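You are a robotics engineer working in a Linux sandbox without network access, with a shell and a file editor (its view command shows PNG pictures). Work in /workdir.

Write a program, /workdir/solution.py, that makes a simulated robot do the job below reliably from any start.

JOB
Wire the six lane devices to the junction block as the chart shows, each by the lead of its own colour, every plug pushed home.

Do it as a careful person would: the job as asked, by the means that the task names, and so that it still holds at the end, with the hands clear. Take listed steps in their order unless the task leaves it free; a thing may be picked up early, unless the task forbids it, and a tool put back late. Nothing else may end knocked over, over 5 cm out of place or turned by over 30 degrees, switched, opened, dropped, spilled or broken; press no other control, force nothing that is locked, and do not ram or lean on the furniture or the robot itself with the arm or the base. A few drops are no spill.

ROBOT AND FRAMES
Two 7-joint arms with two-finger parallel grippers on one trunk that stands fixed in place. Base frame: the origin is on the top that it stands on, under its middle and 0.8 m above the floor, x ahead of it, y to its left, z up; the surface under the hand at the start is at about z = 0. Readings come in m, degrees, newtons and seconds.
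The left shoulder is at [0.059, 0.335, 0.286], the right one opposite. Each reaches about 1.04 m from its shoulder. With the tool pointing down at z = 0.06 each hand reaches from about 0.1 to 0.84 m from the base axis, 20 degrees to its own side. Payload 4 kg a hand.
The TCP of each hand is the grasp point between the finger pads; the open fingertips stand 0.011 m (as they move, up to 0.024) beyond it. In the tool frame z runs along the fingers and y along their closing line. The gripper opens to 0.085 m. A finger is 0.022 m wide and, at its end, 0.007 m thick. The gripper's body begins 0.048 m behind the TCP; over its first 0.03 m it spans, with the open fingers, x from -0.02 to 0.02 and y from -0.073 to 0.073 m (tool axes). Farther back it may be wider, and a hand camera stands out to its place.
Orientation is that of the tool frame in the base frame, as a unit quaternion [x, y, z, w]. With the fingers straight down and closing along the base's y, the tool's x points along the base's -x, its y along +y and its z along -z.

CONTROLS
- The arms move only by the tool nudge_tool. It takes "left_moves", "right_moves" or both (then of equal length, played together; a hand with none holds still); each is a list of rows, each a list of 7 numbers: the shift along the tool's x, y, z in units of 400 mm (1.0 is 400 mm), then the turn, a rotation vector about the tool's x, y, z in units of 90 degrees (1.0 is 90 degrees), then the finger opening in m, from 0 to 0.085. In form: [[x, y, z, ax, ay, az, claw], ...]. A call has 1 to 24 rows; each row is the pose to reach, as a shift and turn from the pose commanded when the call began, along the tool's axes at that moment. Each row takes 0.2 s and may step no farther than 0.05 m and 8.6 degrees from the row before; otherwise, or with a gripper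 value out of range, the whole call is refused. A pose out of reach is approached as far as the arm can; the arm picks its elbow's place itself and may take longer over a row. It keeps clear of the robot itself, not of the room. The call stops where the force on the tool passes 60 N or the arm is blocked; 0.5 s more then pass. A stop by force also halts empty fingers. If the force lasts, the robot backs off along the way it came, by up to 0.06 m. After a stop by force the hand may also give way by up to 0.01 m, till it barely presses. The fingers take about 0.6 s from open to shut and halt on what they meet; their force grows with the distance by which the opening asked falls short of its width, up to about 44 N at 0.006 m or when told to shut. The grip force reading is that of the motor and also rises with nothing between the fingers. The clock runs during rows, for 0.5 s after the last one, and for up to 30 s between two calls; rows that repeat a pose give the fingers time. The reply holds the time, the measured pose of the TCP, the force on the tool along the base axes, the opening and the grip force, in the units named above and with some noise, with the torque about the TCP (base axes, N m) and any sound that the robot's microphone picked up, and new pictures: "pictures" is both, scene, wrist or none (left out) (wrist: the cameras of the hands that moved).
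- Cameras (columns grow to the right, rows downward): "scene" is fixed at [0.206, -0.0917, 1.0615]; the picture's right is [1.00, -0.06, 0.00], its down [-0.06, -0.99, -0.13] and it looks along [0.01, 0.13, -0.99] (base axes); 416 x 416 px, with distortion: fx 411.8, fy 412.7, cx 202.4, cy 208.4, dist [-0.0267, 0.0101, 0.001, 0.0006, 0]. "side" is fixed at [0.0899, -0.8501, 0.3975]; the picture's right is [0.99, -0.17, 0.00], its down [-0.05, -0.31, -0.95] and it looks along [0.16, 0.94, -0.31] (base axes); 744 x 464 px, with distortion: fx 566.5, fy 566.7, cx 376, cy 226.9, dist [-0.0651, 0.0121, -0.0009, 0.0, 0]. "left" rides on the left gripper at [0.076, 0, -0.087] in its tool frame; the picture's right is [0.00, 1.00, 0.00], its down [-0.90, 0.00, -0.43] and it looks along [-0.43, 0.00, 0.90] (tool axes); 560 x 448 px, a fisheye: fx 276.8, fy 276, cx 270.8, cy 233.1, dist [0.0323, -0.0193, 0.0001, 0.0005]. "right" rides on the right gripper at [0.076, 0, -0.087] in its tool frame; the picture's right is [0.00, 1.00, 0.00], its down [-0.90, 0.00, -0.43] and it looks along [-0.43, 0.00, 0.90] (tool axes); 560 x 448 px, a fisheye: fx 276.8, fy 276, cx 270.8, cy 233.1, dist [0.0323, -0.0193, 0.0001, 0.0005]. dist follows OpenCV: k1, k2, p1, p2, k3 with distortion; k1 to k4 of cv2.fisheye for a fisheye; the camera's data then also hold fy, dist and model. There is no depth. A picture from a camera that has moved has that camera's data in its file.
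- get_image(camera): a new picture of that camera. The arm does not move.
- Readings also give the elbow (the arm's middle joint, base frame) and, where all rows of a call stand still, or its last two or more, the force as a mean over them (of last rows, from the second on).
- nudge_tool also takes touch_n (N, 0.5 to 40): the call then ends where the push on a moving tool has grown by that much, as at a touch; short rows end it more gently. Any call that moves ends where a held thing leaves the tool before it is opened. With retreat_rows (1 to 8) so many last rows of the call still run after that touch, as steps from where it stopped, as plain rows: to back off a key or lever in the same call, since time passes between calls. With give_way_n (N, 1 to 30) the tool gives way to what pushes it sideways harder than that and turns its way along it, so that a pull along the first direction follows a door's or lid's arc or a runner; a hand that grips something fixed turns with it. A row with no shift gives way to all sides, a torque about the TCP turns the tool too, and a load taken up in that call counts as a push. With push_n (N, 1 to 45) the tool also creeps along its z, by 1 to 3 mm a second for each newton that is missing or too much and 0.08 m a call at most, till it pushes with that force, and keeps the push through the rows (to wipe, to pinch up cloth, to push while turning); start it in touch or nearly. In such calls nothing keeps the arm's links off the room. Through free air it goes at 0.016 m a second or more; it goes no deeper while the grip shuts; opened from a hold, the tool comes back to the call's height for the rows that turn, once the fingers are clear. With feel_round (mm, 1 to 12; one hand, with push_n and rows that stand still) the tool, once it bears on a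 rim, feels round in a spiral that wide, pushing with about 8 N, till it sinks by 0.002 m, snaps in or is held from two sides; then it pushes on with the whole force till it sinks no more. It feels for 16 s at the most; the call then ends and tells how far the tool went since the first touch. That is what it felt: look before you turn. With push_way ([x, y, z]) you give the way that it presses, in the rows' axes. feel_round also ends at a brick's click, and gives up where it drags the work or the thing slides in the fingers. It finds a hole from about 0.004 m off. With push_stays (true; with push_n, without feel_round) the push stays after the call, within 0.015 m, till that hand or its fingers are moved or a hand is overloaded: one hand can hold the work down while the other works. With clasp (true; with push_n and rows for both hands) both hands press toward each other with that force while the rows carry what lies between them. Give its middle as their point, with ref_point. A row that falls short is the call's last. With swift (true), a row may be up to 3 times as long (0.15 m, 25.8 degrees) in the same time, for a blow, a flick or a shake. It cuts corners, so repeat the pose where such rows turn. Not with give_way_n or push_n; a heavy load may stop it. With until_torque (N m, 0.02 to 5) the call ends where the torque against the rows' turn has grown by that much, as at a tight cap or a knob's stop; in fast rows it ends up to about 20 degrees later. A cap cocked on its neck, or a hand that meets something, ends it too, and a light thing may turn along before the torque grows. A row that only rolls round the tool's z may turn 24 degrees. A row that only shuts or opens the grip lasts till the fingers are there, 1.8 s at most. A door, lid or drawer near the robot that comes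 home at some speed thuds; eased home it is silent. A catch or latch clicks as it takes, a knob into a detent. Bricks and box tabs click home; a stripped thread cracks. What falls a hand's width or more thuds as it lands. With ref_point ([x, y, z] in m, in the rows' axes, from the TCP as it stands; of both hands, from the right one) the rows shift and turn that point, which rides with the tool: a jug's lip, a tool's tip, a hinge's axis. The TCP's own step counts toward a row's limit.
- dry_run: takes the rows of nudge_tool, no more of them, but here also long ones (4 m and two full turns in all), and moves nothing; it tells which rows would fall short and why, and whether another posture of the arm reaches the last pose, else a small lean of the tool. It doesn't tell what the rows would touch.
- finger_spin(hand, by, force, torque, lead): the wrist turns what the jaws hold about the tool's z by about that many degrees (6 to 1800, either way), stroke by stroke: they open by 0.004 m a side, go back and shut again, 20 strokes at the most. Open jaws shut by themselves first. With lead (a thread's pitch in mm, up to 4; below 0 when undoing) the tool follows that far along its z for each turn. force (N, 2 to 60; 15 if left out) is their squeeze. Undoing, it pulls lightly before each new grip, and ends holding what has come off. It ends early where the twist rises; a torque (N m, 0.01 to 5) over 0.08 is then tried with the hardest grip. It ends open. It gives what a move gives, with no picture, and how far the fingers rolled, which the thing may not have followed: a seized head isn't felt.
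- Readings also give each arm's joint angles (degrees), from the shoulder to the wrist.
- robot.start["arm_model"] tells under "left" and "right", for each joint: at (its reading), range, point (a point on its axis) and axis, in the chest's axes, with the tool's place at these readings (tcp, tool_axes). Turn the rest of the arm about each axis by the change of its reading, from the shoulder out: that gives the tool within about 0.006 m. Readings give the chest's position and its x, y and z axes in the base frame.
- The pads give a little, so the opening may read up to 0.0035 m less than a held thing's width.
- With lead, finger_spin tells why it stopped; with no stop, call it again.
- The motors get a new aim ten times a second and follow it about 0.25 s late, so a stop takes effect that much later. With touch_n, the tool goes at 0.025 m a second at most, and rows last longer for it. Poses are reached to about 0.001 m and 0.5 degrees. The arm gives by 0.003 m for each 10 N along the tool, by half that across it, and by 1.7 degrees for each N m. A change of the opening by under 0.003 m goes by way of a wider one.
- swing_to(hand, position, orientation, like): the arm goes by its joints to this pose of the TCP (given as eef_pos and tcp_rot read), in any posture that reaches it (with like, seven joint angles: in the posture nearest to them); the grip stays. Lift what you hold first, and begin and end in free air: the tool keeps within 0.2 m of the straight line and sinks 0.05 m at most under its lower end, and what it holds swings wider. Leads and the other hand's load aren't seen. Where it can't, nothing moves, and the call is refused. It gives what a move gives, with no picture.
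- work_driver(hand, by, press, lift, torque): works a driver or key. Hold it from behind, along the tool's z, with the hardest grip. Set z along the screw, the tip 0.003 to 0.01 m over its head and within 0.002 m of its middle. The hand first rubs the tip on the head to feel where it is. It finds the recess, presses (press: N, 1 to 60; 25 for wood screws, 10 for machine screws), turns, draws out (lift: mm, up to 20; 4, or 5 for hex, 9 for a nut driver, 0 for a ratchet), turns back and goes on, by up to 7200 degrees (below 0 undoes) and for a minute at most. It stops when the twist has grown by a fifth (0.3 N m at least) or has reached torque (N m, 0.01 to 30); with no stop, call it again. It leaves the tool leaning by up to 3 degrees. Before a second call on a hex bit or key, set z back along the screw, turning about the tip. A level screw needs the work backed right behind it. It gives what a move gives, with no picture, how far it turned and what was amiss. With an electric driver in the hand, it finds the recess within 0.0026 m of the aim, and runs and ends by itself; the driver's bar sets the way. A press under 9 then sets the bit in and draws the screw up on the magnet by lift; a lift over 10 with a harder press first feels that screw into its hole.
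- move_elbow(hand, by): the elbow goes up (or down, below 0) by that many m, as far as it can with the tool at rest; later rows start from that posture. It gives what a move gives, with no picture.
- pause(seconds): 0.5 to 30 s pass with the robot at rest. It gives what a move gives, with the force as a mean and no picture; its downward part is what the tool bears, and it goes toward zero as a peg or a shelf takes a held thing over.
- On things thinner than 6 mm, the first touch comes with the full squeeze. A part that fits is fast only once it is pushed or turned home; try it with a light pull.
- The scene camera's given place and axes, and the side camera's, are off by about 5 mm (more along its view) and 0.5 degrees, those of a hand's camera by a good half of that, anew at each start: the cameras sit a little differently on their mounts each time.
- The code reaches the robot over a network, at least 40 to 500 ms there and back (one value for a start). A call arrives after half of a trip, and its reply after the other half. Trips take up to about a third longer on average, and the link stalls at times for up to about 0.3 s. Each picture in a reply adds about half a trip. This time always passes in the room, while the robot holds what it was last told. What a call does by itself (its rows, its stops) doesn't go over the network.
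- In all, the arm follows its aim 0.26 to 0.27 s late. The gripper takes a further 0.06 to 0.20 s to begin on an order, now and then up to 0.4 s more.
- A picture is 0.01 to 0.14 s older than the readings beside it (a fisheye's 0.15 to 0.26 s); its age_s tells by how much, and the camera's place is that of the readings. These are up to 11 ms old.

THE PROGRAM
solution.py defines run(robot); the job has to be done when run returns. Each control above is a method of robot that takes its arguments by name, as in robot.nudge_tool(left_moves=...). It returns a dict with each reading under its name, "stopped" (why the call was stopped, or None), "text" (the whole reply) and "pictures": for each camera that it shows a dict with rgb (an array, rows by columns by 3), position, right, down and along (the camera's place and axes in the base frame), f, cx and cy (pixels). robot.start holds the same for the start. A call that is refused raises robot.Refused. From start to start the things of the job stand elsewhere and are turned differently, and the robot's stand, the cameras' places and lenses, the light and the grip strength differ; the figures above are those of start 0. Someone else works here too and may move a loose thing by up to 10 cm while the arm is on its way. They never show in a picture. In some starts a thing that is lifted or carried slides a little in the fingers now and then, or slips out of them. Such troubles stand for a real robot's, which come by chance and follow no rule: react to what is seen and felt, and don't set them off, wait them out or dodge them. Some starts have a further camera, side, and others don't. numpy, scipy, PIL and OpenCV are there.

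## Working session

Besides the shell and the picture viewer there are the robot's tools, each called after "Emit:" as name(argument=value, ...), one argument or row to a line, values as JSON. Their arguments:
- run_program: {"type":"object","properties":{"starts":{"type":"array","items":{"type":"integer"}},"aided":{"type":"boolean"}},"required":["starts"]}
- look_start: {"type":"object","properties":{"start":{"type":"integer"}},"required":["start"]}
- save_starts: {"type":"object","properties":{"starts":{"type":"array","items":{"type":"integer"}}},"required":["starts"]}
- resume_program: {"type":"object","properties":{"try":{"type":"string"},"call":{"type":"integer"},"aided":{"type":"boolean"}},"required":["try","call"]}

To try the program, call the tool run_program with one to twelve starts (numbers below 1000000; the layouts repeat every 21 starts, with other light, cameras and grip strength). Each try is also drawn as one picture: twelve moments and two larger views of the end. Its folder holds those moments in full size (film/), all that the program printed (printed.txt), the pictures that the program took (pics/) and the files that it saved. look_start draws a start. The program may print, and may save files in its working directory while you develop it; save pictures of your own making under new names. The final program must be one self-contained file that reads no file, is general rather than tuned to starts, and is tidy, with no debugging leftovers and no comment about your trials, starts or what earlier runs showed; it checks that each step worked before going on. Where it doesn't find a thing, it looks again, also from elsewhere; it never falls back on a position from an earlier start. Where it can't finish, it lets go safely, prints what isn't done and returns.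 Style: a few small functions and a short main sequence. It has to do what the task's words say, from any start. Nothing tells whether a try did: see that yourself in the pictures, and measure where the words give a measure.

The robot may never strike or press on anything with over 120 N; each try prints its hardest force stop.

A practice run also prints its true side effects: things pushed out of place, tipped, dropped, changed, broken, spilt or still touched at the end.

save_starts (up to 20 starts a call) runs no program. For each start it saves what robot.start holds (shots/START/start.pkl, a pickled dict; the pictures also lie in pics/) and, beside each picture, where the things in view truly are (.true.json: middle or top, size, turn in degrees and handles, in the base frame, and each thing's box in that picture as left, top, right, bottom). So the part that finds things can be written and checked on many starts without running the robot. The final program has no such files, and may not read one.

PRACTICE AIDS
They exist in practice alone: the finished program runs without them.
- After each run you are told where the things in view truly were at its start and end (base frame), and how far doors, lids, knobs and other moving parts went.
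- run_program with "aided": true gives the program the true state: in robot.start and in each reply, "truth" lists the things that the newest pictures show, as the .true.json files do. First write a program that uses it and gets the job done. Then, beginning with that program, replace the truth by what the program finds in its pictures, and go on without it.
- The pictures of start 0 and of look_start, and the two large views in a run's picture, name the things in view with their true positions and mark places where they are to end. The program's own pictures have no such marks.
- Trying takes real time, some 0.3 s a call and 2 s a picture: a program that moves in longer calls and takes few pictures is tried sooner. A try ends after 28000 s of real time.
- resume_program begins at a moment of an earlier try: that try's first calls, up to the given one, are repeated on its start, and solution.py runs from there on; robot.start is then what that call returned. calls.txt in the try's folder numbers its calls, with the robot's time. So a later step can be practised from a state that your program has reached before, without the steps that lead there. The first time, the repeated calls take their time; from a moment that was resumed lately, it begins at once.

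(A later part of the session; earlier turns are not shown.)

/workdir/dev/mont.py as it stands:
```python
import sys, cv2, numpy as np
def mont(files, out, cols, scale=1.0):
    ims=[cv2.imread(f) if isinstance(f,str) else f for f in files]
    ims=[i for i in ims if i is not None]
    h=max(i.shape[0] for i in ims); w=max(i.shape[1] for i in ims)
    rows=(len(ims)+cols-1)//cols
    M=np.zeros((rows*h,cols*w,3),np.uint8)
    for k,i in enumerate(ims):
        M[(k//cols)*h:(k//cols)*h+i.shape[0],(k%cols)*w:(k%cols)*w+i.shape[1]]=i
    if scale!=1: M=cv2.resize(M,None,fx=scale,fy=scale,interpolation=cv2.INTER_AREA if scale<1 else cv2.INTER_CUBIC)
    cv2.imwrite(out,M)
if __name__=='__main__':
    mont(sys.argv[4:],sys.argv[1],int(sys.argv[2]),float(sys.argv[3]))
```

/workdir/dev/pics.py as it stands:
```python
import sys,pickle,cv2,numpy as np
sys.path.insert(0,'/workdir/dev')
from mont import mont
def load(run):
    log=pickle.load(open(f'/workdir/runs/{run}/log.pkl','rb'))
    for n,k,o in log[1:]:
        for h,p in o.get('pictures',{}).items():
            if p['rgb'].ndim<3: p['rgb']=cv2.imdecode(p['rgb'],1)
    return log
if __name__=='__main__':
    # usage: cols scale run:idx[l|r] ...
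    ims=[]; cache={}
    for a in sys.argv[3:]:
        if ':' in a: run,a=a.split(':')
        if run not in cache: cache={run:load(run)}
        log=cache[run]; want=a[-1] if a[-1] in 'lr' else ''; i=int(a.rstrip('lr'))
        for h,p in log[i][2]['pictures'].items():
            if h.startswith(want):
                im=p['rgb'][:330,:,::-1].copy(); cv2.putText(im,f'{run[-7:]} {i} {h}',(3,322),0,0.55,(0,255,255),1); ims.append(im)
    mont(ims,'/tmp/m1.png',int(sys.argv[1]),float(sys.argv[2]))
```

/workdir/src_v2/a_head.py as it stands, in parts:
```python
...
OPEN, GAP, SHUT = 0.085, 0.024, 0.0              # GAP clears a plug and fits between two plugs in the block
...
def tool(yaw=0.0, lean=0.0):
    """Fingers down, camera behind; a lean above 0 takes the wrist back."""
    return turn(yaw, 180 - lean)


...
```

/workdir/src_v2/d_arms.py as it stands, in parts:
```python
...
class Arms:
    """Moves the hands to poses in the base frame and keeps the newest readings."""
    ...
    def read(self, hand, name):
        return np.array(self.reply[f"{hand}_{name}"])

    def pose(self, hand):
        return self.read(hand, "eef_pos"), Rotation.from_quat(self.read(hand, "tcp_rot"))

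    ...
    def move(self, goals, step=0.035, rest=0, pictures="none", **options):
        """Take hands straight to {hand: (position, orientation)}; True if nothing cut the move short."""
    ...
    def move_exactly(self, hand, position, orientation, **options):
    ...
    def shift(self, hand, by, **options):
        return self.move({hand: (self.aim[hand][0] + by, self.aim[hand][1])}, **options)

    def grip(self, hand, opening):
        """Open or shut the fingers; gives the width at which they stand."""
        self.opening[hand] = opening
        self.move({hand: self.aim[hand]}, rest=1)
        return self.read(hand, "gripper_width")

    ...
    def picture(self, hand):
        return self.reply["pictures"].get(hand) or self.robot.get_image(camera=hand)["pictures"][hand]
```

```bash
cd /workdir; cat > dev/tr.sh <<'E'
#!/bin/sh
# compact trace
for r in "$@"; do echo "== $r"; grep -v -e ' costs ' -e 'pull True' -e 'lean=0, flip=0' -e ' hover \[(' -e ' push \[.*snap' -e ' survey ' -e "{'yellow" -e ' rail ' -e 'entry \[0. 0.\] 0.024 met 0.0 straight 0.0' -e 'home? [0-9]* \([a-z]*\) \1 0\.[5-9]' ${NOPLUGS:+-e ' plugs '} /workdir/runs/$r/trace.txt | sed 's/stopped in row [0-9]* //; s/; the commanded pose.*//; s/the force on the tool changed by as much as was asked/touch/' | cut -c1-230; done
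E
dev/tr.sh 011_start44
```

```text
== 011_start44
[10 42s] plugs red(279,-21,-18)81 yel(276,184,-14)80 red(253,-97,-20)79 yel(248,108,-20)79 whi(237,-168,-12)78 gre(351,-160,11)78 gre(335,-81,11)77 blu(287,230,17)75 bla(346,-336,-12)72 blu(263,307,11)71 bla(329,-413,-11)70 whi(22
[10 42s] >>> yellow 4
[13 53s] entry [0. 0.] 0.024 met 2.0 straight 2.0 top 2.0
[17 61s] pick [-0.0017 -0.0012  0.0005] 0.016
[26 77s] plugs red(279,-21,-19)80 yel(284,181,36)80 gre(351,-160,11)79 red(253,-97,-19)78 gre(336,-81,11)77 whi(237,-168,-12)77 blu(286,230,16)75 bla(346,-336,-12)73 blu(263,306,11)71 bla(330,-414,-11)70 whi(224,-246,-7)60
[26 77s] >>> red 2
[29 89s] entry [0.01 0.  ] 0.024 met 0.0 straight 4.0 top 0.0
[33 96s] pick [0.0011 0.     0.0003] 0.016
[42 118s] plugs red(250,-103,-52)80 yel(313,205,39)78 gre(351,-160,11)78 gre(335,-82,11)78 whi(237,-169,-12)77 blu(286,230,17)75 bla(346,-336,-13)72 blu(263,307,11)71 bla(330,-414,-12)70 whi(223,-247,-9)63
[42 118s] >>> red 3
[43 118s] DRY left hand would fall short: row 1 (row 1: the arm would meet the other arm; short by 0.005 m and 1.0 degrees; another posture of the arm reaches the last pose)
[46 130s] entry [0.016 0.   ] 0.024 met 0.0 straight 44.0 top 0.0
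[51 139s] pick [-0.0006 -0.0004 -0.0021] 0.016
[60 158s] plugs yel(313,205,39)79 gre(351,-155,-27)79 gre(362,-57,-45)77 blu(286,230,16)75 whi(251,-77,18)75 bla(346,-336,-11)73 blu(263,306,11)72 whi(224,-246,-7)62 bla(330,-413,-19)61
[60 158s] >>> white 9
[61 158s] grip Grip(hand='right', lean=-24, flip=0)
[66 175s] pick [ 0.0001 -0.0016  0.0001] 0.016
[66 175s] lay down [ 0.3265 -0.2064  0.0314]
[71 184s] MISS
[72 187s] plugs whi(319,-208,-3)80 yel(313,205,38)79 gre(351,-155,-27)78 gre(362,-58,-45)77 whi(252,-78,18)74 blu(286,230,17)74 blu(263,307,11)71 bla(346,-336,-12)71 bla(330,-413,-12)70
[72 187s] >>> green 10
[78 204s] pick [ 0.0002  0.0009 -0.0001] 0.0159
[87 221s] plugs whi(319,-208,-3)80 yel(313,205,39)79 whi(252,-78,21)78 gre(378,-60,-31)78 blu(287,230,17)74 bla(346,-336,-11)72 blu(263,307,11)72 bla(329,-413,-12)70
[87 221s] >>> green 8
[90 233s] entry [-0.031  0.   ] 0.024 met 0.0 straight 0.0 top 0.0
[93 239s] STOP (right hand): touch
[94 241s] pick [-0.0099  0.0063 -0.0006] 0.0161
[94 241s] TUG
[97 247s] MISS
[98 249s] plugs whi(318,-208,-6)81 yel(313,204,39)79 whi(253,-78,22)77 bla(346,-336,-13)74 blu(286,230,16)74 blu(263,307,12)72 bla(330,-413,-11)71 gre(338,12,26)41
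[99 261s] plugs blu(286,230,15)83 whi(318,-208,-6)81 bla(346,-336,-11)81 yel(313,204,39)80 gre(337,11,25)78 whi(253,-78,22)77 blu(263,307,12)75 bla(330,-414,-12)73
[99 261s] >>> yellow 0
[102 274s] entry [0.023 0.   ] 0.024 met 0.0 straight 0.0 top 0.0
[107 283s] pick [-0.0022  0.0026 -0.0008] 0.0159
[116 299s] plugs whi(319,-208,-6)81 whi(252,-78,21)77 bla(346,-336,-12)72 blu(263,306,11)72 bla(329,-413,-12)71 gre(336,12,26)56
[117 311s] plugs whi(319,-208,-6)81 bla(346,-336,-11)81 whi(252,-78,21)77 gre(336,12,26)77 bla(330,-414,-12)75 blu(263,307,12)74 blu(270,223,15)70
[117 311s] >>> green 8
[120 325s] hover []
[120 325s] MISS
[121 329s] plugs whi(319,-208,-3)80 whi(252,-78,21)77 bla(346,-336,-13)72 blu(263,306,11)72 bla(330,-413,-11)70 gre(337,14,24)49
[122 340s] plugs bla(346,-336,-12)80 whi(319,-208,-3)80 whi(252,-78,21)77 gre(337,12,24)76 bla(330,-414,-11)74 blu(263,307,12)74 blu(270,223,15)68
[122 340s] >>> black 7
[129 360s] pick [-0.0001  0.0006 -0.0023] 0.0163
[138 378s] plugs whi(318,-208,-3)81 whi(252,-78,23)79 bla(332,-406,-61)71 blu(263,307,11)71 gre(336,13,25)56
[139 389s] plugs whi(318,-208,-3)81 whi(252,-78,23)79 bla(332,-406,-61)76 gre(337,13,25)75 blu(263,307,11)74 blu(271,223,13)67
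[139 389s] >>> black 11
[142 402s] entry [-0.007  0.   ] 0.024 met 0.0 straight 0.0 top 0.0
[147 410s] pick [-0.0009  0.0018  0.0004] 0.0162
[157 429s] plugs whi(318,-208,-5)80 whi(253,-77,23)79 blu(263,306,12)72 gre(337,14,24)49
[158 440s] plugs whi(318,-208,-5)80 whi(253,-77,23)79 gre(337,13,28)77 blu(263,307,11)74 blu(270,223,16)71
[158 440s] >>> white 9
[161 452s] entry [0.026 0.   ] 0.024 met 0.0 straight 0.0 top 0.0
[165 461s] pick [-0.0017  0.0002  0.0012] 0.0161
[174 478s] plugs whi(256,-74,38)77 blu(263,307,12)72 gre(336,12,25)53
[175 489s] plugs whi(256,-74,38)77 blu(262,307,12)74 gre(337,13,29)72 blu(270,223,12)70
[175 489s] >>> blue 1
[176 489s] grip Grip(hand='left', lean=-12, flip=0)
[181 507s] pick [-0.      0.0006 -0.0016] 0.0158
[181 507s] lay down [0.322  0.1916 0.0312]
[186 516s] MISS
[187 518s] plugs whi(255,-74,39)76 blu(317,191,-5)76 gre(335,13,24)53
[188 529s] plugs blu(317,190,-2)81 whi(255,-74,39)76 blu(272,223,20)74 gre(337,13,24)74
[188 529s] >>> blue 6
[194 548s] pick [-0.0012  0.0018 -0.0021] 0.0161
[199 569s] push [-0.0204 -0.0155  0.0542] [-1.7  1.   0.5] None [0.0045, 0.0014, 0.0028]
[204 578s] plugs blu(269,226,67)78 whi(255,-74,39)77 gre(336,13,23)49
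[204 578s] >>> blue 1
[205 578s] grip Grip(hand='left', lean=12, flip=0)
[207 590s] entry [0.043 0.014] 0.0 met 0.0 straight 113.0 top 0.0
[210 598s] REACH ['left hand out of reach, approached as far as the arm can: row 1 (row 1: joint 4 at its end (1 is at the shoulder); short by 0.012 m and 0.0 degrees)']
[212 601s] MISS
[213 605s] plugs blu(269,225,66)79 whi(255,-74,39)77 gre(336,12,25)57
[213 605s] >>> green 8
[216 617s] entry [0.004 0.   ] 0.024 met 107.0 straight 113.0 top 82.0
[222 626s] pick [ 0.0002 -0.002   0.0003] 0.0158
[222 626s] TUG
[225 632s] MISS
[226 635s] HEARD pop
[226 635s] plugs gre(201,53,91)83 whi(255,-74,39)78 blu(283,214,60)76
[226 635s] >>> white 5
[232 653s] pick [ 0.     -0.0007 -0.0013] 0.0159
[247 693s] push [-0.0179  0.3109  0.0525] [-1.2  0.1 -0.6] None [0.0027, 0.0005, 0.0016]
[251 699s] FELT 0 True
[251 699s] home? 4 yellow black 0.04 [-0.0006 -0.004   5.5289] [0.41 0.21 2.4  0.65]
[251 699s] home? 4 yellow black 0.25 [-0.0014 -0.0034 -0.5141] [0.45 0.04 4.1  0.42]
[258 710s] FELT 4 False
[258 710s] home? 1 blue black 0.0 [ 0.0073  0.0013 -1.6988] [0.33 0.84 1.68 0.71]
[268 734s] FELT 6 True
[268 734s] home? 8 green white 0.0 [-0.0016  0.003  -2.3253] [0.29 0.8  1.44 0.7 ]
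[269 736s] plugs gre(201,53,92)83 blu(280,218,68)81
[270 748s] plugs gre(201,53,92)83 blu(282,215,60)82 yel(364,-24,-27)64
[270 748s] >>> yellow 4
[273 760s] hover []
[273 760s] MISS
[274 764s] END 9 17
```

View /workdir/runs/011_start44/film.png

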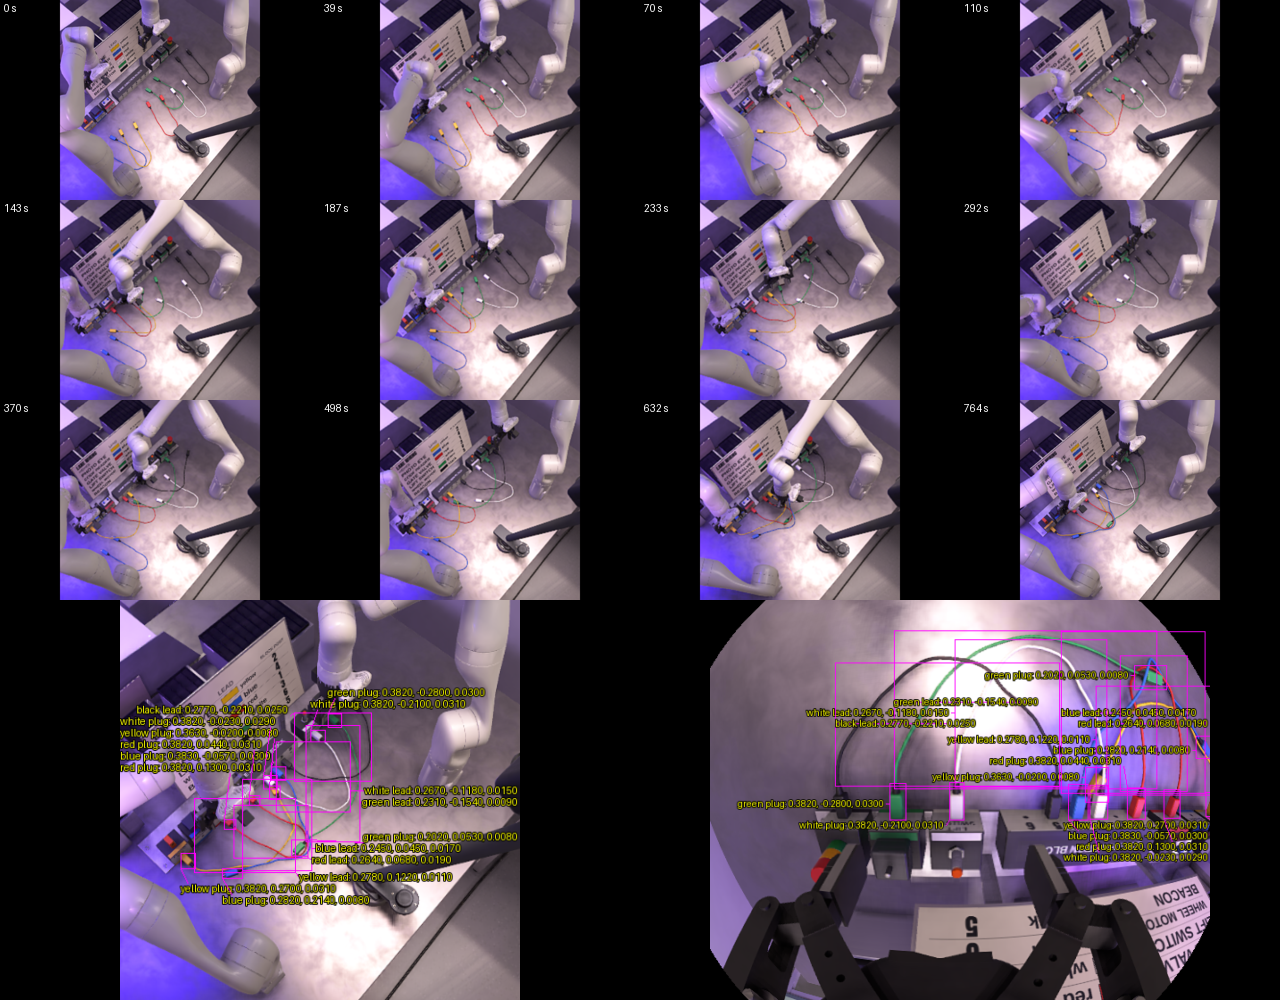

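```bash
cd /workdir && python3 dev/pics.py 3 0.9 011_start44:46 60r 90 98r 120 216 226r 226l 207; grep -e '^\[90 ' -e '^\[216 ' runs/011_start44/trace.txt; sed -n '90,99p;216,227p' runs/011_start44/calls.txt | cut -c1-200
```

```text
[90 233s] hover [([0.3781, -0.0597, 0.008, -31.5361, 0.0], np.float64(0.47)), ([0.378, -0.0594, 0.008, -30.666, 0.0], np.float64(0.48)), ([0.3782, -0.0596, 0.008, -31.2384, 0.0], np.float64(0.46))]
[90 233s] entry [-0.031  0.   ] 0.024 met 0.0 straight 0.0 top 0.0
[216 617s] hover [([0.3368, 0.0128, 0.008, 22.7258, 0.0], np.float64(0.32)), ([0.3368, 0.0127, 0.008, 22.4394, 0.0], np.float64(0.32))]
[216 617s] entry [0.004 0.   ] 0.024 met 107.0 straight 113.0 top 82.0
90 232.9 s get_image
91 235.2 s nudge_tool
92 237.4 s nudge_tool
93 239.4 s nudge_tool
94 241.0 s nudge_tool
95 243.8 s nudge_tool
96 245.2 s nudge_tool
97 246.7 s nudge_tool
98 249.3 s nudge_tool
99 261.0 s nudge_tool
216 616.8 s get_image
217 619.3 s nudge_tool
218 620.5 s nudge_tool
219 621.6 s nudge_tool
220 623.8 s nudge_tool
221 624.8 s nudge_tool
222 626.2 s nudge_tool
223 629.2 s nudge_tool
224 630.5 s nudge_tool
225 632.1 s nudge_tool
226 635.1 s nudge_tool
227 644.3 s dry_run
```

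View /tmp/m1.png

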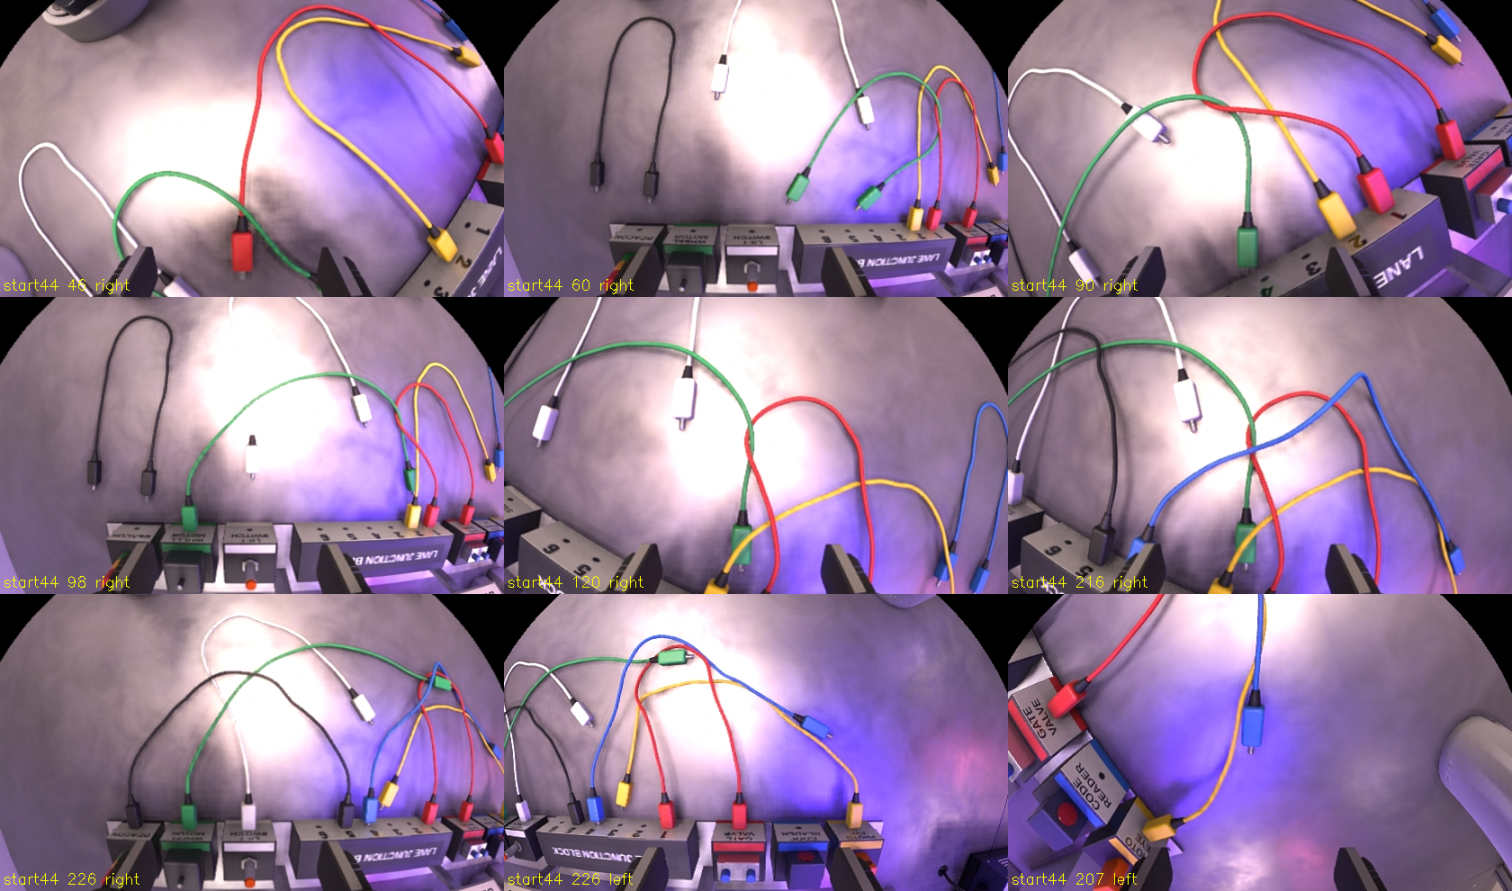

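```bash
cd /workdir && NOPLUGS=1 dev/tr.sh 011_start47 011_start52 | grep -v ' pick \[' ; grep -h ' plugs ' runs/011_start47/trace.txt | tail -12 | cut -c1-150;  grep -h ' plugs ' runs/011_start52/trace.txt | tail -8 | cut -c1-150
```

```text
== 011_start47
[10 45s] >>> black 11
[25 77s] >>> green 10
[28 88s] entry [0. 0.] 0.024 met 1.0 straight 1.0 top 1.0
[40 110s] >>> green 8
[55 142s] >>> yellow 0
[58 152s] entry [ 0.043 -0.007] 0.0 met 0.0 straight 129.0 top 0.0
[76 191s] >>> black 7
[91 225s] >>> white 5
[94 238s] hover []
[94 238s] MISS
[95 243s] >>> white 5
[96 243s] grip Grip(hand='right', lean=-12, flip=0)
[98 255s] entry [0.026 0.   ] 0.024 met 0.0 straight 66.0 top 9.0
[102 263s] lay down [ 0.35   -0.1283  0.0312]
[107 272s] MISS
[108 274s] >>> white 9
[111 287s] hover []
[111 287s] MISS
[112 291s] >>> white 9
[113 291s] grip Grip(hand='right', lean=-12, flip=0)
[115 303s] entry [-0.046  0.   ] 0.024 met 0.0 straight 130.0 top 3.0
[117 309s] REACH ['right hand out of reach, approached as far as the arm can: row 1 (row 1: joint 4 at its end (1 is at the shoulder); short by 0.036 m and 0.0 degrees)']
[119 311s] MISS
[120 314s] >>> blue 6
[135 348s] >>> red 3
[150 381s] >>> yellow 4
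[153 392s] entry [-0.005  0.   ] 0.024 met 0.0 straight 0.0 top 0.0
[166 415s] >>> red 2
[170 425s] DRY left hand would fall short: row 1, 2, 3 (row 1: joint 6, 7 at its end (1 is at the shoulder); short by 0.015 m and 92.0 degrees; another posture of the arm reaches the last pose)
[171 425s] DRY left hand would fall short: row 1, 2, 3 (row 1: joint 6, 7 at its end (1 is at the shoulder); short by 0.025 m and 89.0 degrees; another posture of the arm reaches the last pose)
[172 425s] DRY left hand would fall short: row 1, 2, 3 (row 1: joint 6, 7 at its end (1 is at the shoulder); short by 0.02 m and 97.0 degrees; another posture of the arm reaches the last pose)
[173 425s] DRY left hand would fall short: row 1, 2, 3 (row 1: joint 6, 7 at its end (1 is at the shoulder); short by 0.023 m and 90.0 degrees; another posture of the arm reaches the last pose)
[174 425s] DRY left hand would fall short: row 1, 2, 3 (row 1: joint 6, 7 at its end (1 is at the shoulder); short by 0.034 m and 98.0 degrees; another posture of the arm reaches the last pose)
[175 425s] grip Grip(hand='left', lean=0, flip=180)
[177 429s] entry [0. 0.] 0.024 met 7.0 straight 7.0 top 7.0
[180 435s] lay down [0.3673 0.0557 0.03  ]
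[183 442s] REACH ['left hand out of reach, approached as far as the arm can: row 2 (row 2: joint 6, 7 at its end (1 is at the shoulder); short by 0.002 m and 5.0 degrees)']
[185 444s] MISS
[186 449s] >>> red 2
[189 462s] entry [-0.025  0.   ] 0.024 met 0.0 straight 0.0 top 0.0
[202 487s] >>> blue 1
[218 525s] >>> white 9
[219 525s] grip Grip(hand='right', lean=-12, flip=0)
[221 537s] entry [-0.043  0.   ] 0.024 met 0.0 straight 130.0 top 0.0
[224 542s] REACH ['right hand out of reach, approached as far as the arm can: row 1 (row 1: joint 4 at its end (1 is at the shoulder); short by 0.005 m and 1.0 degrees)']
[226 544s] MISS
[228 557s] >>> white 5
[231 570s] entry [0.02 0.  ] 0.024 met 0.0 straight 37.0 top 0.0
[244 593s] >>> white 9
[245 593s] grip Grip(hand='right', lean=-24, flip=0)
[247 605s] entry [ 0.043 -0.025] 0.0 met 0.0 straight 118.0 top 3.0
[256 621s] MISS
[257 624s] >>> white 9
[258 624s] grip Grip(hand='right', lean=24, flip=0)
[260 636s] entry [-0.023  0.   ] 0.024 met 0.0 straight 182.0 top 55.0
[265 645s] lay down [ 0.3365 -0.2584  0.0314]
[267 649s] REACH ['right hand out of reach, approached as far as the arm can: row 3 (row 3: joint 4 at its end (1 is at the shoulder); short by 0.004 m and 3.0 degrees)']
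[269 652s] MISS
[270 655s] END 11 19
== 011_start52
[11 49s] >>> red 2
[26 81s] >>> red 3
[41 114s] >>> white 5
[58 148s] >>> white 9
[73 181s] >>> green 10
[89 223s] >>> green 8
[92 236s] hover []
[92 236s] MISS
[95 262s] >>> green 8
[98 274s] hover []
[98 274s] MISS
[101 300s] >>> yellow 4
[104 312s] entry [0. 0.] 0.024 met 1.0 straight 1.0 top 1.0
[119 356s] >>> black 7
[138 414s] >>> black 11
[157 473s] >>> blue 6
[176 530s] >>> blue 1
[193 586s] >>> yellow 0
[196 598s] entry [-0.026  0.   ] 0.024 met 1.0 straight 84.0 top 0.0
[204 612s] HEARD pop
[211 624s] home? 1 blue blue 0.0 [-0.0069 -0.0029  1.5223] [0.43 0.6  1.87 1.1 ]
[218 634s] FELT 1 False
[218 634s] home? 8 green white 0.0 [-0.0006  0.0031 -4.0444] [0.3  0.75 1.54 0.7 ]
[218 634s] home? 7 black blue 0.6 [-0.0004 -0.0009  2.885 ] [0.72 0.53 1.78 0.22]
[224 659s] push [-0.0199 -0.0519  0.0525] [-5.4  6.7 -5.8] None [0.0012, -0.0012, 0.0003]
[228 664s] FELT 7 True
[231 687s] >>> blue 1
[234 698s] entry [-0.008  0.   ] 0.024 met 0.0 straight 0.0 top 0.0
[251 742s] >>> green 8
[254 754s] hover []
[254 754s] MISS
[257 777s] >>> green 8
[260 788s] hover []
[260 788s] MISS
[263 811s] >>> green 8
[266 822s] hover []
[266 822s] MISS
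[269 846s] >>> green 8
[272 856s] hover []
[272 856s] MISS
[275 879s] >>> green 8
[278 890s] hover []
[278 890s] MISS
[279 894s] END 11 19
[112 291s] plugs red(387,8,-53)80 yel(340,87,-28)78 red(409,86,-63)77 whi(345,-161,-14)77 blu(325,181,15)72 whi(257,-287,-33)71 blu(304,259,16)69
[120 314s] plugs red(387,7,-53)79 whi(345,-161,-13)78 yel(341,87,-29)78 red(409,86,-64)76 blu(325,181,15)72 whi(256,-288,-34)70 blu(304,258,14)70
[135 348s] plugs yel(418,37,-12)82 red(400,-5,-13)79 whi(345,-161,-14)77 red(416,86,-16)77 blu(309,244,83)68 whi(256,-287,-34)68
[150 381s] plugs yel(418,37,-16)80 whi(345,-161,-14)78 red(416,87,-16)76 blu(309,237,85)68 whi(256,-288,-34)67
[166 415s] plugs whi(345,-161,-14)78 red(424,84,-13)75 whi(257,-287,-32)69 blu(314,211,84)68
[186 449s] plugs red(398,51,-74)80 whi(345,-161,-14)78 blu(314,210,85)67 whi(256,-287,-33)66
[202 487s] plugs whi(345,-161,-13)77 blu(315,208,83)67 whi(257,-288,-35)65
[218 525s] plugs whi(345,-161,-14)78 whi(257,-288,-34)70
[227 546s] plugs whi(345,-162,-13)77 whi(305,-148,160)45
[228 557s] plugs whi(345,-162,-27)77 whi(293,-310,156)50
[244 593s] plugs whi(255,-291,-61)75
[257 624s] plugs whi(262,-258,-71)70
[262 801s] plugs gre(394,-112,17)40
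[263 811s] plugs gre(394,-112,18)42
[267 826s] plugs gre(394,-111,19)30
[268 836s] plugs gre(394,-113,17)36
[269 846s] plugs gre(394,-113,18)42
[273 860s] plugs gre(393,-111,18)33
[274 870s] plugs gre(394,-112,18)36
[275 879s] plugs gre(394,-112,18)42
```

```bash
cd /workdir && python3 dev/pics.py 4 0.72 011_start47:10r 76r 91r 94 98 115 166l 177 247 260 011_start52:73r 89r 92 196 211l 254
```

```text
(no output)
```

View /tmp/m1.png

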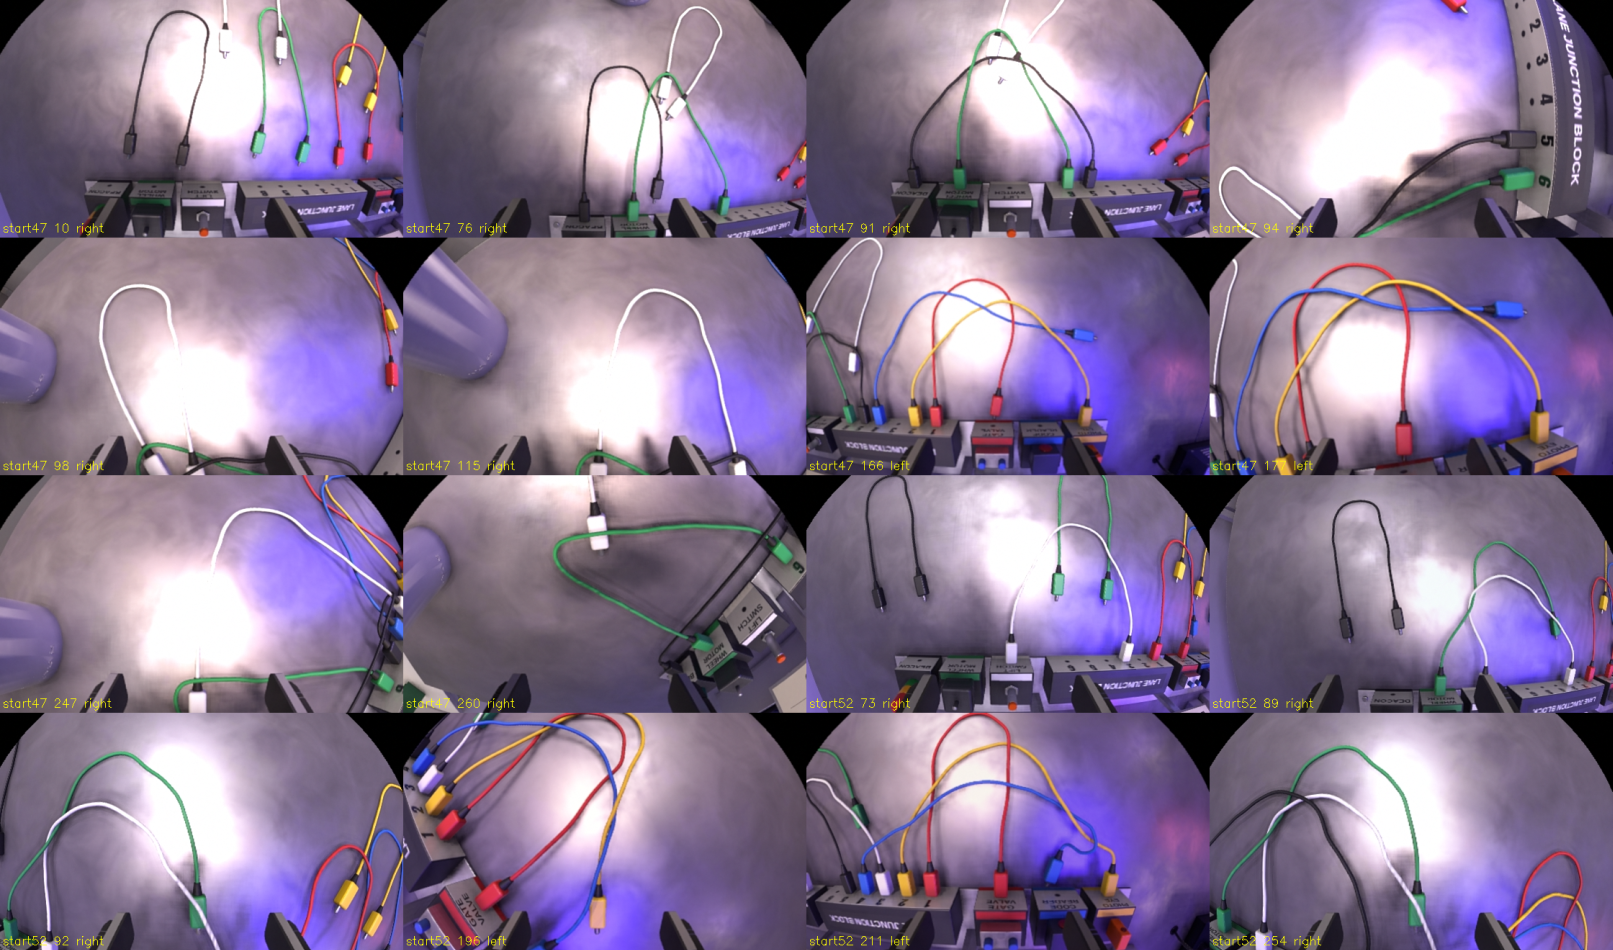

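```bash
cd /workdir && for r in 45 49; do grep -e '>>>' -e ' pick ' -e ' push ' -e ' pull ' -e 'home?' -e FELT runs/011_start$r/trace.txt | sed 's/stopped in row.*//' | cut -c1-150 | grep -A3 -e '>>> white 5' -e '>>> red 2' ; grep -e 'home?' -e FELT runs/011_start$r/trace.txt | cut -c1-120; done; echo; grep -h ' push ' runs/01[01]*/trace.txt | grep -v snap | cut -c1-120; grep -h -c 'pull False' runs/01[01]*/trace.txt | tr '\n' ' '
```

```text
[10 45s] >>> red 2
[16 64s] pick [-0.0004  0.      0.0023] 0.0157
[20 74s] push [-0.0174  0.1699  0.0554] [-0.7 -0.1 -0.1] snap [0.0078, 0.0001, 0.0011]
[21 76s] pull True [-0.0002  0.     -0.0002] [ 6.2 -0.5 -1.7] None
--
[55 157s] >>> white 5
[61 176s] pick [-0.0015  0.     -0.0006] 0.0161
[66 201s] push [-0.0204  0.0147  0.0549] [-6.8  1.5 -2.3] None [0.0048, -0.0019, 0.003]
[67 202s] pull True [-0.0001  0.0001 -0.0001] [-1.8  1.5 -5.1] None
[197 536s] home? 0 yellow yellow 0.68 [-0.0006  0.0006 -1.6674] [0.68 0.1  6.61 0.17]
[197 536s] home? 4 yellow yellow 0.68 [-0.0002 -0.0003 -0.3284] [0.68 0.06 9.   0.08]
[197 536s] home? 1 blue blue 0.67 [-0.0006 -0.0012  3.6172] [0.67 0.19 6.7  0.13]
[197 536s] home? 6 blue blue 0.67 [ 0.0001 -0.0002 -3.636 ] [0.67 0.08 6.58 0.09]
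[197 536s] home? 2 red red 0.69 [-0.0002 -0.0003 -0.629 ] [0.69 0.02 5.23 0.18]
[197 536s] home? 3 red red 0.68 [-0.0002 -0.0004 -0.5138] [0.68 0.04 5.42 0.11]
[197 536s] home? 5 white white 0.72 [-0.0028  0.0007 -5.2984] [ 0.72  0.   12.08  0.03]
[197 536s] home? 9 white white 0.77 [ 0.0006 -0.0001  0.8671] [0.77 0.   8.84 0.1 ]
[197 536s] home? 8 green green 0.63 [-0.0003 -0.0007  1.1985] [0.63 0.39 4.62 0.12]
[197 536s] home? 10 green green 0.56 [ 0.0003  0.0002 -0.4568] [0.57 0.24 3.26 0.21]
[197 536s] home? 7 black black 0.65 [-0.0004 -0.0021  0.9017] [0.65 0.09 2.25 0.13]
[197 536s] home? 11 black black 0.61 [ 0.0002 -0.0001  1.6103] [0.61 0.   3.53 0.1 ]
[41 120s] >>> red 2
[48 143s] pick [-0.0002 -0.0004  0.0001] 0.016
[52 155s] push [-0.0282  0.1697  0.0549] [-0.7 -0.8  0.2] None [0.0054, -0.0002, 0.0025]
[53 156s] pull True [-0.001  -0.0001 -0.0003] [ 5.6 -0.3 -2.4] None
--
[104 281s] >>> white 5
[110 301s] pick [-0.0002 -0.0001  0.0004] 0.016
[114 312s] push [-0.0165  0.0177  0.0534] [-1.  -0.8  0.3] snap [0.0068, 0.0003, 0.001]
[115 313s] pull True [-0.0002 -0.0001 -0.0001] [ 6.1  1.3 -2.1] None
[213 580s] home? 0 yellow yellow 0.72 [-0.0001  0.0006  0.0381] [0.72 0.11 7.   0.18]
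[213 580s] home? 4 yellow yellow 0.76 [-0.0011  0.0008 -3.86  ] [0.76 0.18 9.1  0.06]
[213 580s] home? 1 blue blue 0.71 [-0.0007 -0.0003  1.9198] [0.71 0.14 6.39 0.13]
[213 580s] home? 6 blue blue 0.71 [ 0.0002 -0.0005 -3.5496] [0.71 0.   6.12 0.08]
[213 580s] home? 2 red red 0.76 [-0.0026 -0.001   2.7571] [0.76 0.08 4.99 0.14]
[213 580s] home? 3 red red 0.73 [ 0.0001 -0.0001  0.3465] [0.73 0.05 6.08 0.1 ]
[213 580s] home? 5 white white 0.77 [-0.0004 -0.0009 -1.651 ] [ 0.77  0.   11.07  0.01]
[213 580s] home? 9 white white 0.77 [ 0.0003 -0.      0.4788] [0.77 0.   8.42 0.12]
[213 580s] home? 8 green green 0.65 [-0.0005 -0.0007  2.0373] [0.68 0.44 4.89 0.12]
[213 580s] home? 10 green green 0.61 [-0.0001 -0.0002  1.1423] [0.61 0.28 3.12 0.18]
[213 580s] home? 7 black black 0.7 [-0.0001 -0.002   3.3399] [0.7  0.12 2.43 0.11]
[213 580s] home? 11 black black 0.66 [-0.0002 -0.0005  2.0414] [0.66 0.   3.59 0.11]

[222 449s] push [-0.0209 -0.051   0.0524] [-0.3  0.5  0.2] None [0.0011, 0.0007, 0.0012]
[231 510s] push [-0.0196 -0.0509  0.0544] [-0.8 -0.7  0.7] None [0.0009, 0.0003, 0.0009]
[199 569s] push [-0.0204 -0.0155  0.0542] [-1.7  1.   0.5] None [0.0045, 0.0014, 0.0028]
[247 693s] push [-0.0179  0.3109  0.0525] [-1.2  0.1 -0.6] None [0.0027, 0.0005, 0.0016]
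[66 201s] push [-0.0204  0.0147  0.0549] [-6.8  1.5 -2.3] None [0.0048, -0.0019, 0.003]
[204 459s] push [-0.0219 -0.0511  0.051 ] [-8.2 13.3  1.1] None [0.0004, -0.0006, -0.001]
[52 155s] push [-0.0282  0.1697  0.0549] [-0.7 -0.8  0.2] None [0.0054, -0.0002, 0.0025]
[238 708s] push [-0.0208 -0.0519  0.0523] [ 0.1  0.8 -0.2] None [0.0007, -0.0003, 0.0011]
[201 533s] push [-0.0202 -0.0507  0.0556] [-0.4 -0.6  0.8] None [0.002, 0.0004, 0.0024]
[224 659s] push [-0.0199 -0.0519  0.0525] [-5.4  6.7 -5.8] None [0.0012, -0.0012, 0.0003]
[203 499s] push [-0.0199 -0.0511  0.0528] [-0.4 -0.3  0.3] None [0.0013, 0.0004, 0.002]
0 0 0 0 0 0 0 0 0 0 0 0 
```

```bash
cd /workdir && python3 - <<'E'
import sys,re,glob; sys.path.insert(0,'/workdir/dev')
import numpy as np
from pics import *
np.set_printoptions(precision=4,suppress=True,linewidth=200)
for run,key in [('011_start45','>>> white 5'),('011_start49','>>> red 2'),('011_start49','>>> red 3')]:
    log=load(run); T=open(f'runs/{run}/trace.txt').read().split('\n')
    k=[i for i,l in enumerate(T) if key in l][-1]
    l=[l for l in T[k:] if ' push ' in l][0]; i=int(re.match(r'\[(\d+)',l)[1])
    h='left' if 'left_moves' in log[i][1] else 'right'
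    print(run,key)
    for j in range(i-2,i+6):
        n,kw,o=log[j]; print(' ',j,round(o['t'],1),o[h+'_eef_pos'],o[h+'_ft_force'],o[h+'_torque'],o[h+'_gripper_width'],o.get('heard'))
print(log[i][2]['text'])
E
```

```text
011_start45 >>> white 5
  64 181.2 [0.3629, -0.0238, 0.0489] [-0.4, -0.5, -0.8] [0.02, -0.02, 0.0] 0.0161 None
  65 182.6 [0.3645, -0.0239, 0.0525] [-0.1, 0.2, -0.6] [-0.01, 0.0, -0.01] 0.0161 None
  66 200.7 [0.3797, -0.0251, 0.0549] [-6.8, 1.5, -2.3] [0.02, 0.17, 0.03] 0.0161 None
  67 202.5 [0.3796, -0.025, 0.0548] [-1.8, 1.5, -5.1] [0.03, 0.17, 0.04] 0.0161 None
  68 203.9 [0.3799, -0.0251, 0.055] [-10.1, 1.2, -2.5] [0.03, 0.27, 0.04] 0.0161 None
  69 205.8 [0.3799, -0.0251, 0.055] [-0.9, -0.4, 0.2] [0.01, -0.02, -0.01] 0.024 None
  70 207.5 [0.3806, -0.0253, 0.1023] [0.3, 0.7, 0.2] [-0.01, 0.04, -0.04] 0.024 None
  71 210.5 [0.3428, -0.2202, 0.2015] [-0.8, -0.7, 0.6] [0.06, -0.01, 0.03] 0.085 None
011_start49 >>> red 2
  50 147.3 [0.3996, 0.1793, 0.0802] [-0.2, -0.7, -0.7] [-0.03, 0.04, -0.03] 0.016 None
  51 149.1 [0.4126, 0.1791, 0.0519] [-1.0, 0.1, -2.6] [0.01, 0.08, -0.02] 0.016 None
  52 154.6 [0.4212, 0.1791, 0.0549] [-0.7, -0.8, 0.2] [0.02, -0.03, 0.0] 0.016 None
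  53 156.2 [0.4202, 0.179, 0.0546] [5.6, -0.3, -2.4] [0.02, -0.08, 0.04] 0.016 None
  54 157.7 [0.4205, 0.1789, 0.0549] [-3.5, 0.6, 1.0] [0.03, 0.02, 0.05] 0.016 None
  55 159.7 [0.4204, 0.179, 0.0548] [-0.2, 0.8, -0.6] [-0.01, 0.01, -0.01] 0.0241 None
  56 161.3 [0.418, 0.1792, 0.1003] [-0.5, 0.6, -0.2] [0.03, -0.01, 0.01] 0.0241 None
  57 163.8 [0.3892, 0.1885, 0.1999] [0.0, 0.0, 0.1] [0.0, -0.01, 0.0] 0.085 None
011_start49 >>> red 3
  66 188.5 [0.3988, 0.0946, 0.0798] [-0.3, -1.2, 0.3] [0.0, 0.02, 0.04] 0.0163 None
  67 190.3 [0.4126, 0.0942, 0.0509] [0.1, 0.4, -0.1] [-0.01, -0.03, -0.01] 0.0163 None
  68 194.9 [0.4319, 0.095, 0.0521] [-1.6, -0.5, -0.3] [-0.05, 0.0, 0.03] 0.0163 snap
  69 196.6 [0.4317, 0.0951, 0.052] [6.2, -1.2, -1.4] [-0.04, -0.08, -0.05] 0.0163 None
  70 198.1 [0.4319, 0.095, 0.0522] [-3.5, 0.7, 0.8] [0.02, -0.02, 0.03] 0.0163 None
  71 200.1 [0.4319, 0.095, 0.0521] [0.8, -0.7, 0.3] [0.03, 0.01, 0.01] 0.024 None
  72 201.7 [0.4302, 0.0947, 0.1007] [0.0, 0.0, 0.4] [0.01, 0.0, -0.03] 0.024 None
  73 204.3 [0.3894, 0.1888, 0.2009] [-1.2, -0.4, 1.4] [-0.01, -0.03, -0.02] 0.0849 None
t: 194.9
left_eef_pos: [0.4319, 0.095, 0.0521]
left_tcp_rot: [0.005, 1.0, 0.001, -0.024]
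left_ft_force: [-1.6, -0.5, -0.3]
left_mean force: [-7.16, 0.21, 1.57]
left_torque: [-0.05, 0.0, 0.03]
left_gripper_width: 0.0163
left_grasp_force: 25.4
left_joint angles: [7.1, 45.8, -37.8, 103.3, 35.3, 45.9, 117.8]
left_elbow: [0.3557, 0.298, 0.5826]
right_eef_pos: [0.3993, -0.2899, 0.1699]
right_tcp_rot: [-0.001, 0.996, 0.002, -0.087]
right_ft_force: [0.0, -0.3, -1.6]
right_mean force: [-0.08, 0.0, -0.01]
right_torque: [-0.05, -0.01, 0.01]
right_gripper_width: 0.0853
right_grasp_force: 0.1
right_joint angles: [-30.8, 31.6, -52.7, 107.3, 23.5, 64.4, 148.1]
right_elbow: [0.2425, -0.4499, 0.6482]
left joints allow a turn about the tool's z of: [80.0, -360.0]
the left tool went since the first touch: [0.0073, 0.0001, 0.0009]
chest position: [-0.0001, 0.0, 0.2858]
chest axes: [[1.0, 0.0, 0.0], [0.0, 1.0, 0.0], [0.0, 0.0, 1.0]]
heard: snap
stopped in row 5 (left hand): it sank and bears again, or is held from two sides; the commanded pose is now the measured one
```

```bash
cd /workdir && cat > dev/exp.sh <<'E'
#!/bin/sh
# build solution.py with an experimental run() from $1
cd /workdir; cat src/a_head.py src/b_rail.py src/b2_chart.py src/c_plugs.py src/d_arms.py src/e_job.py $1 dev/log_hook.py > solution.py; python3 -c "import solution"
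E
chmod +x dev/exp.sh; grep survey runs/011_start45/trace.txt; cat > /tmp/e1.py <<'E'


def run(robot):
    arms = Arms(robot); hand = 'left' if abs(arms.read('left','gripper_width')-0.016)<0.003 else 'right'
    arms.opening[hand] = SHUT
    rail = np.array([0.4,-0.04,0]); 
    def show(tag): print(tag, arms.pose(hand)[0], arms.read(hand,'ft_force'), arms.read(hand,'gripper_width'), arms.reply.get('heard'), arms.reply.get(f'{hand}_mean force'), arms.reply['stopped'], round(arms.reply['t'],1))
    arms.picture(hand); robot.get_image(camera=hand)
    arms.move({hand: arms.aim[hand]}, rest=4, push_n=18, push_way=[-1, 0, 0], feel_round=5); arms.aim[hand]=arms.pose(hand); show('feel')
    robot.get_image(camera=hand)
    arms.grip(hand, GAP); show('open'); robot.get_image(camera=hand)
    p = arms.aim[hand][0].copy(); p[1:] = -0.04+0.017, 0.053
    arms.move_exactly(hand, p, tool(0)); show('centre')
    arms.grip(hand, SHUT); show('shut')
    for k in range(2):
        arms.move({hand: arms.aim[hand]}, rest=8, push_n=20, push_way=[-1, 0, 0]); arms.aim[hand]=arms.pose(hand); show('plain')
    robot.get_image(camera=hand)
    # pull it out and try plain pushes with offsets
    for dy,dz in [(0,0),(0.001,0),(0.002,0),(0,0.0015),(0,-0.0015),(0.003,0),(0,0.003)]:
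        for k in range(6):
            arms.shift(hand,[-0.002,0,0],rest=1)
            if dy==dz==0: show(' pull')
        arms.move_exactly(hand,np.array([0.4-0.034,p[1]+dy,p[2]+dz]),tool(0)); show(f'out {dy} {dz}')
        arms.shift(hand,[0.02,0,0],touch_n=14); show('  touch')
        arms.move({hand: arms.aim[hand]}, rest=6, push_n=20, push_way=[-1, 0, 0]); arms.aim[hand]=arms.pose(hand); show('  plain')
E
dev/exp.sh /tmp/e1.py
```

```text
[5 20s] survey [ 0.4001 -0.0398  0.0356] {'left': array([-0.0006, -0.0038,  0.004 ,  0.0025,  0.0046, -0.0007]), 'right': array([ 0.0003, -0.0012, -0.0012, -0.0065,  0.0032, -0.0027])} 27
```

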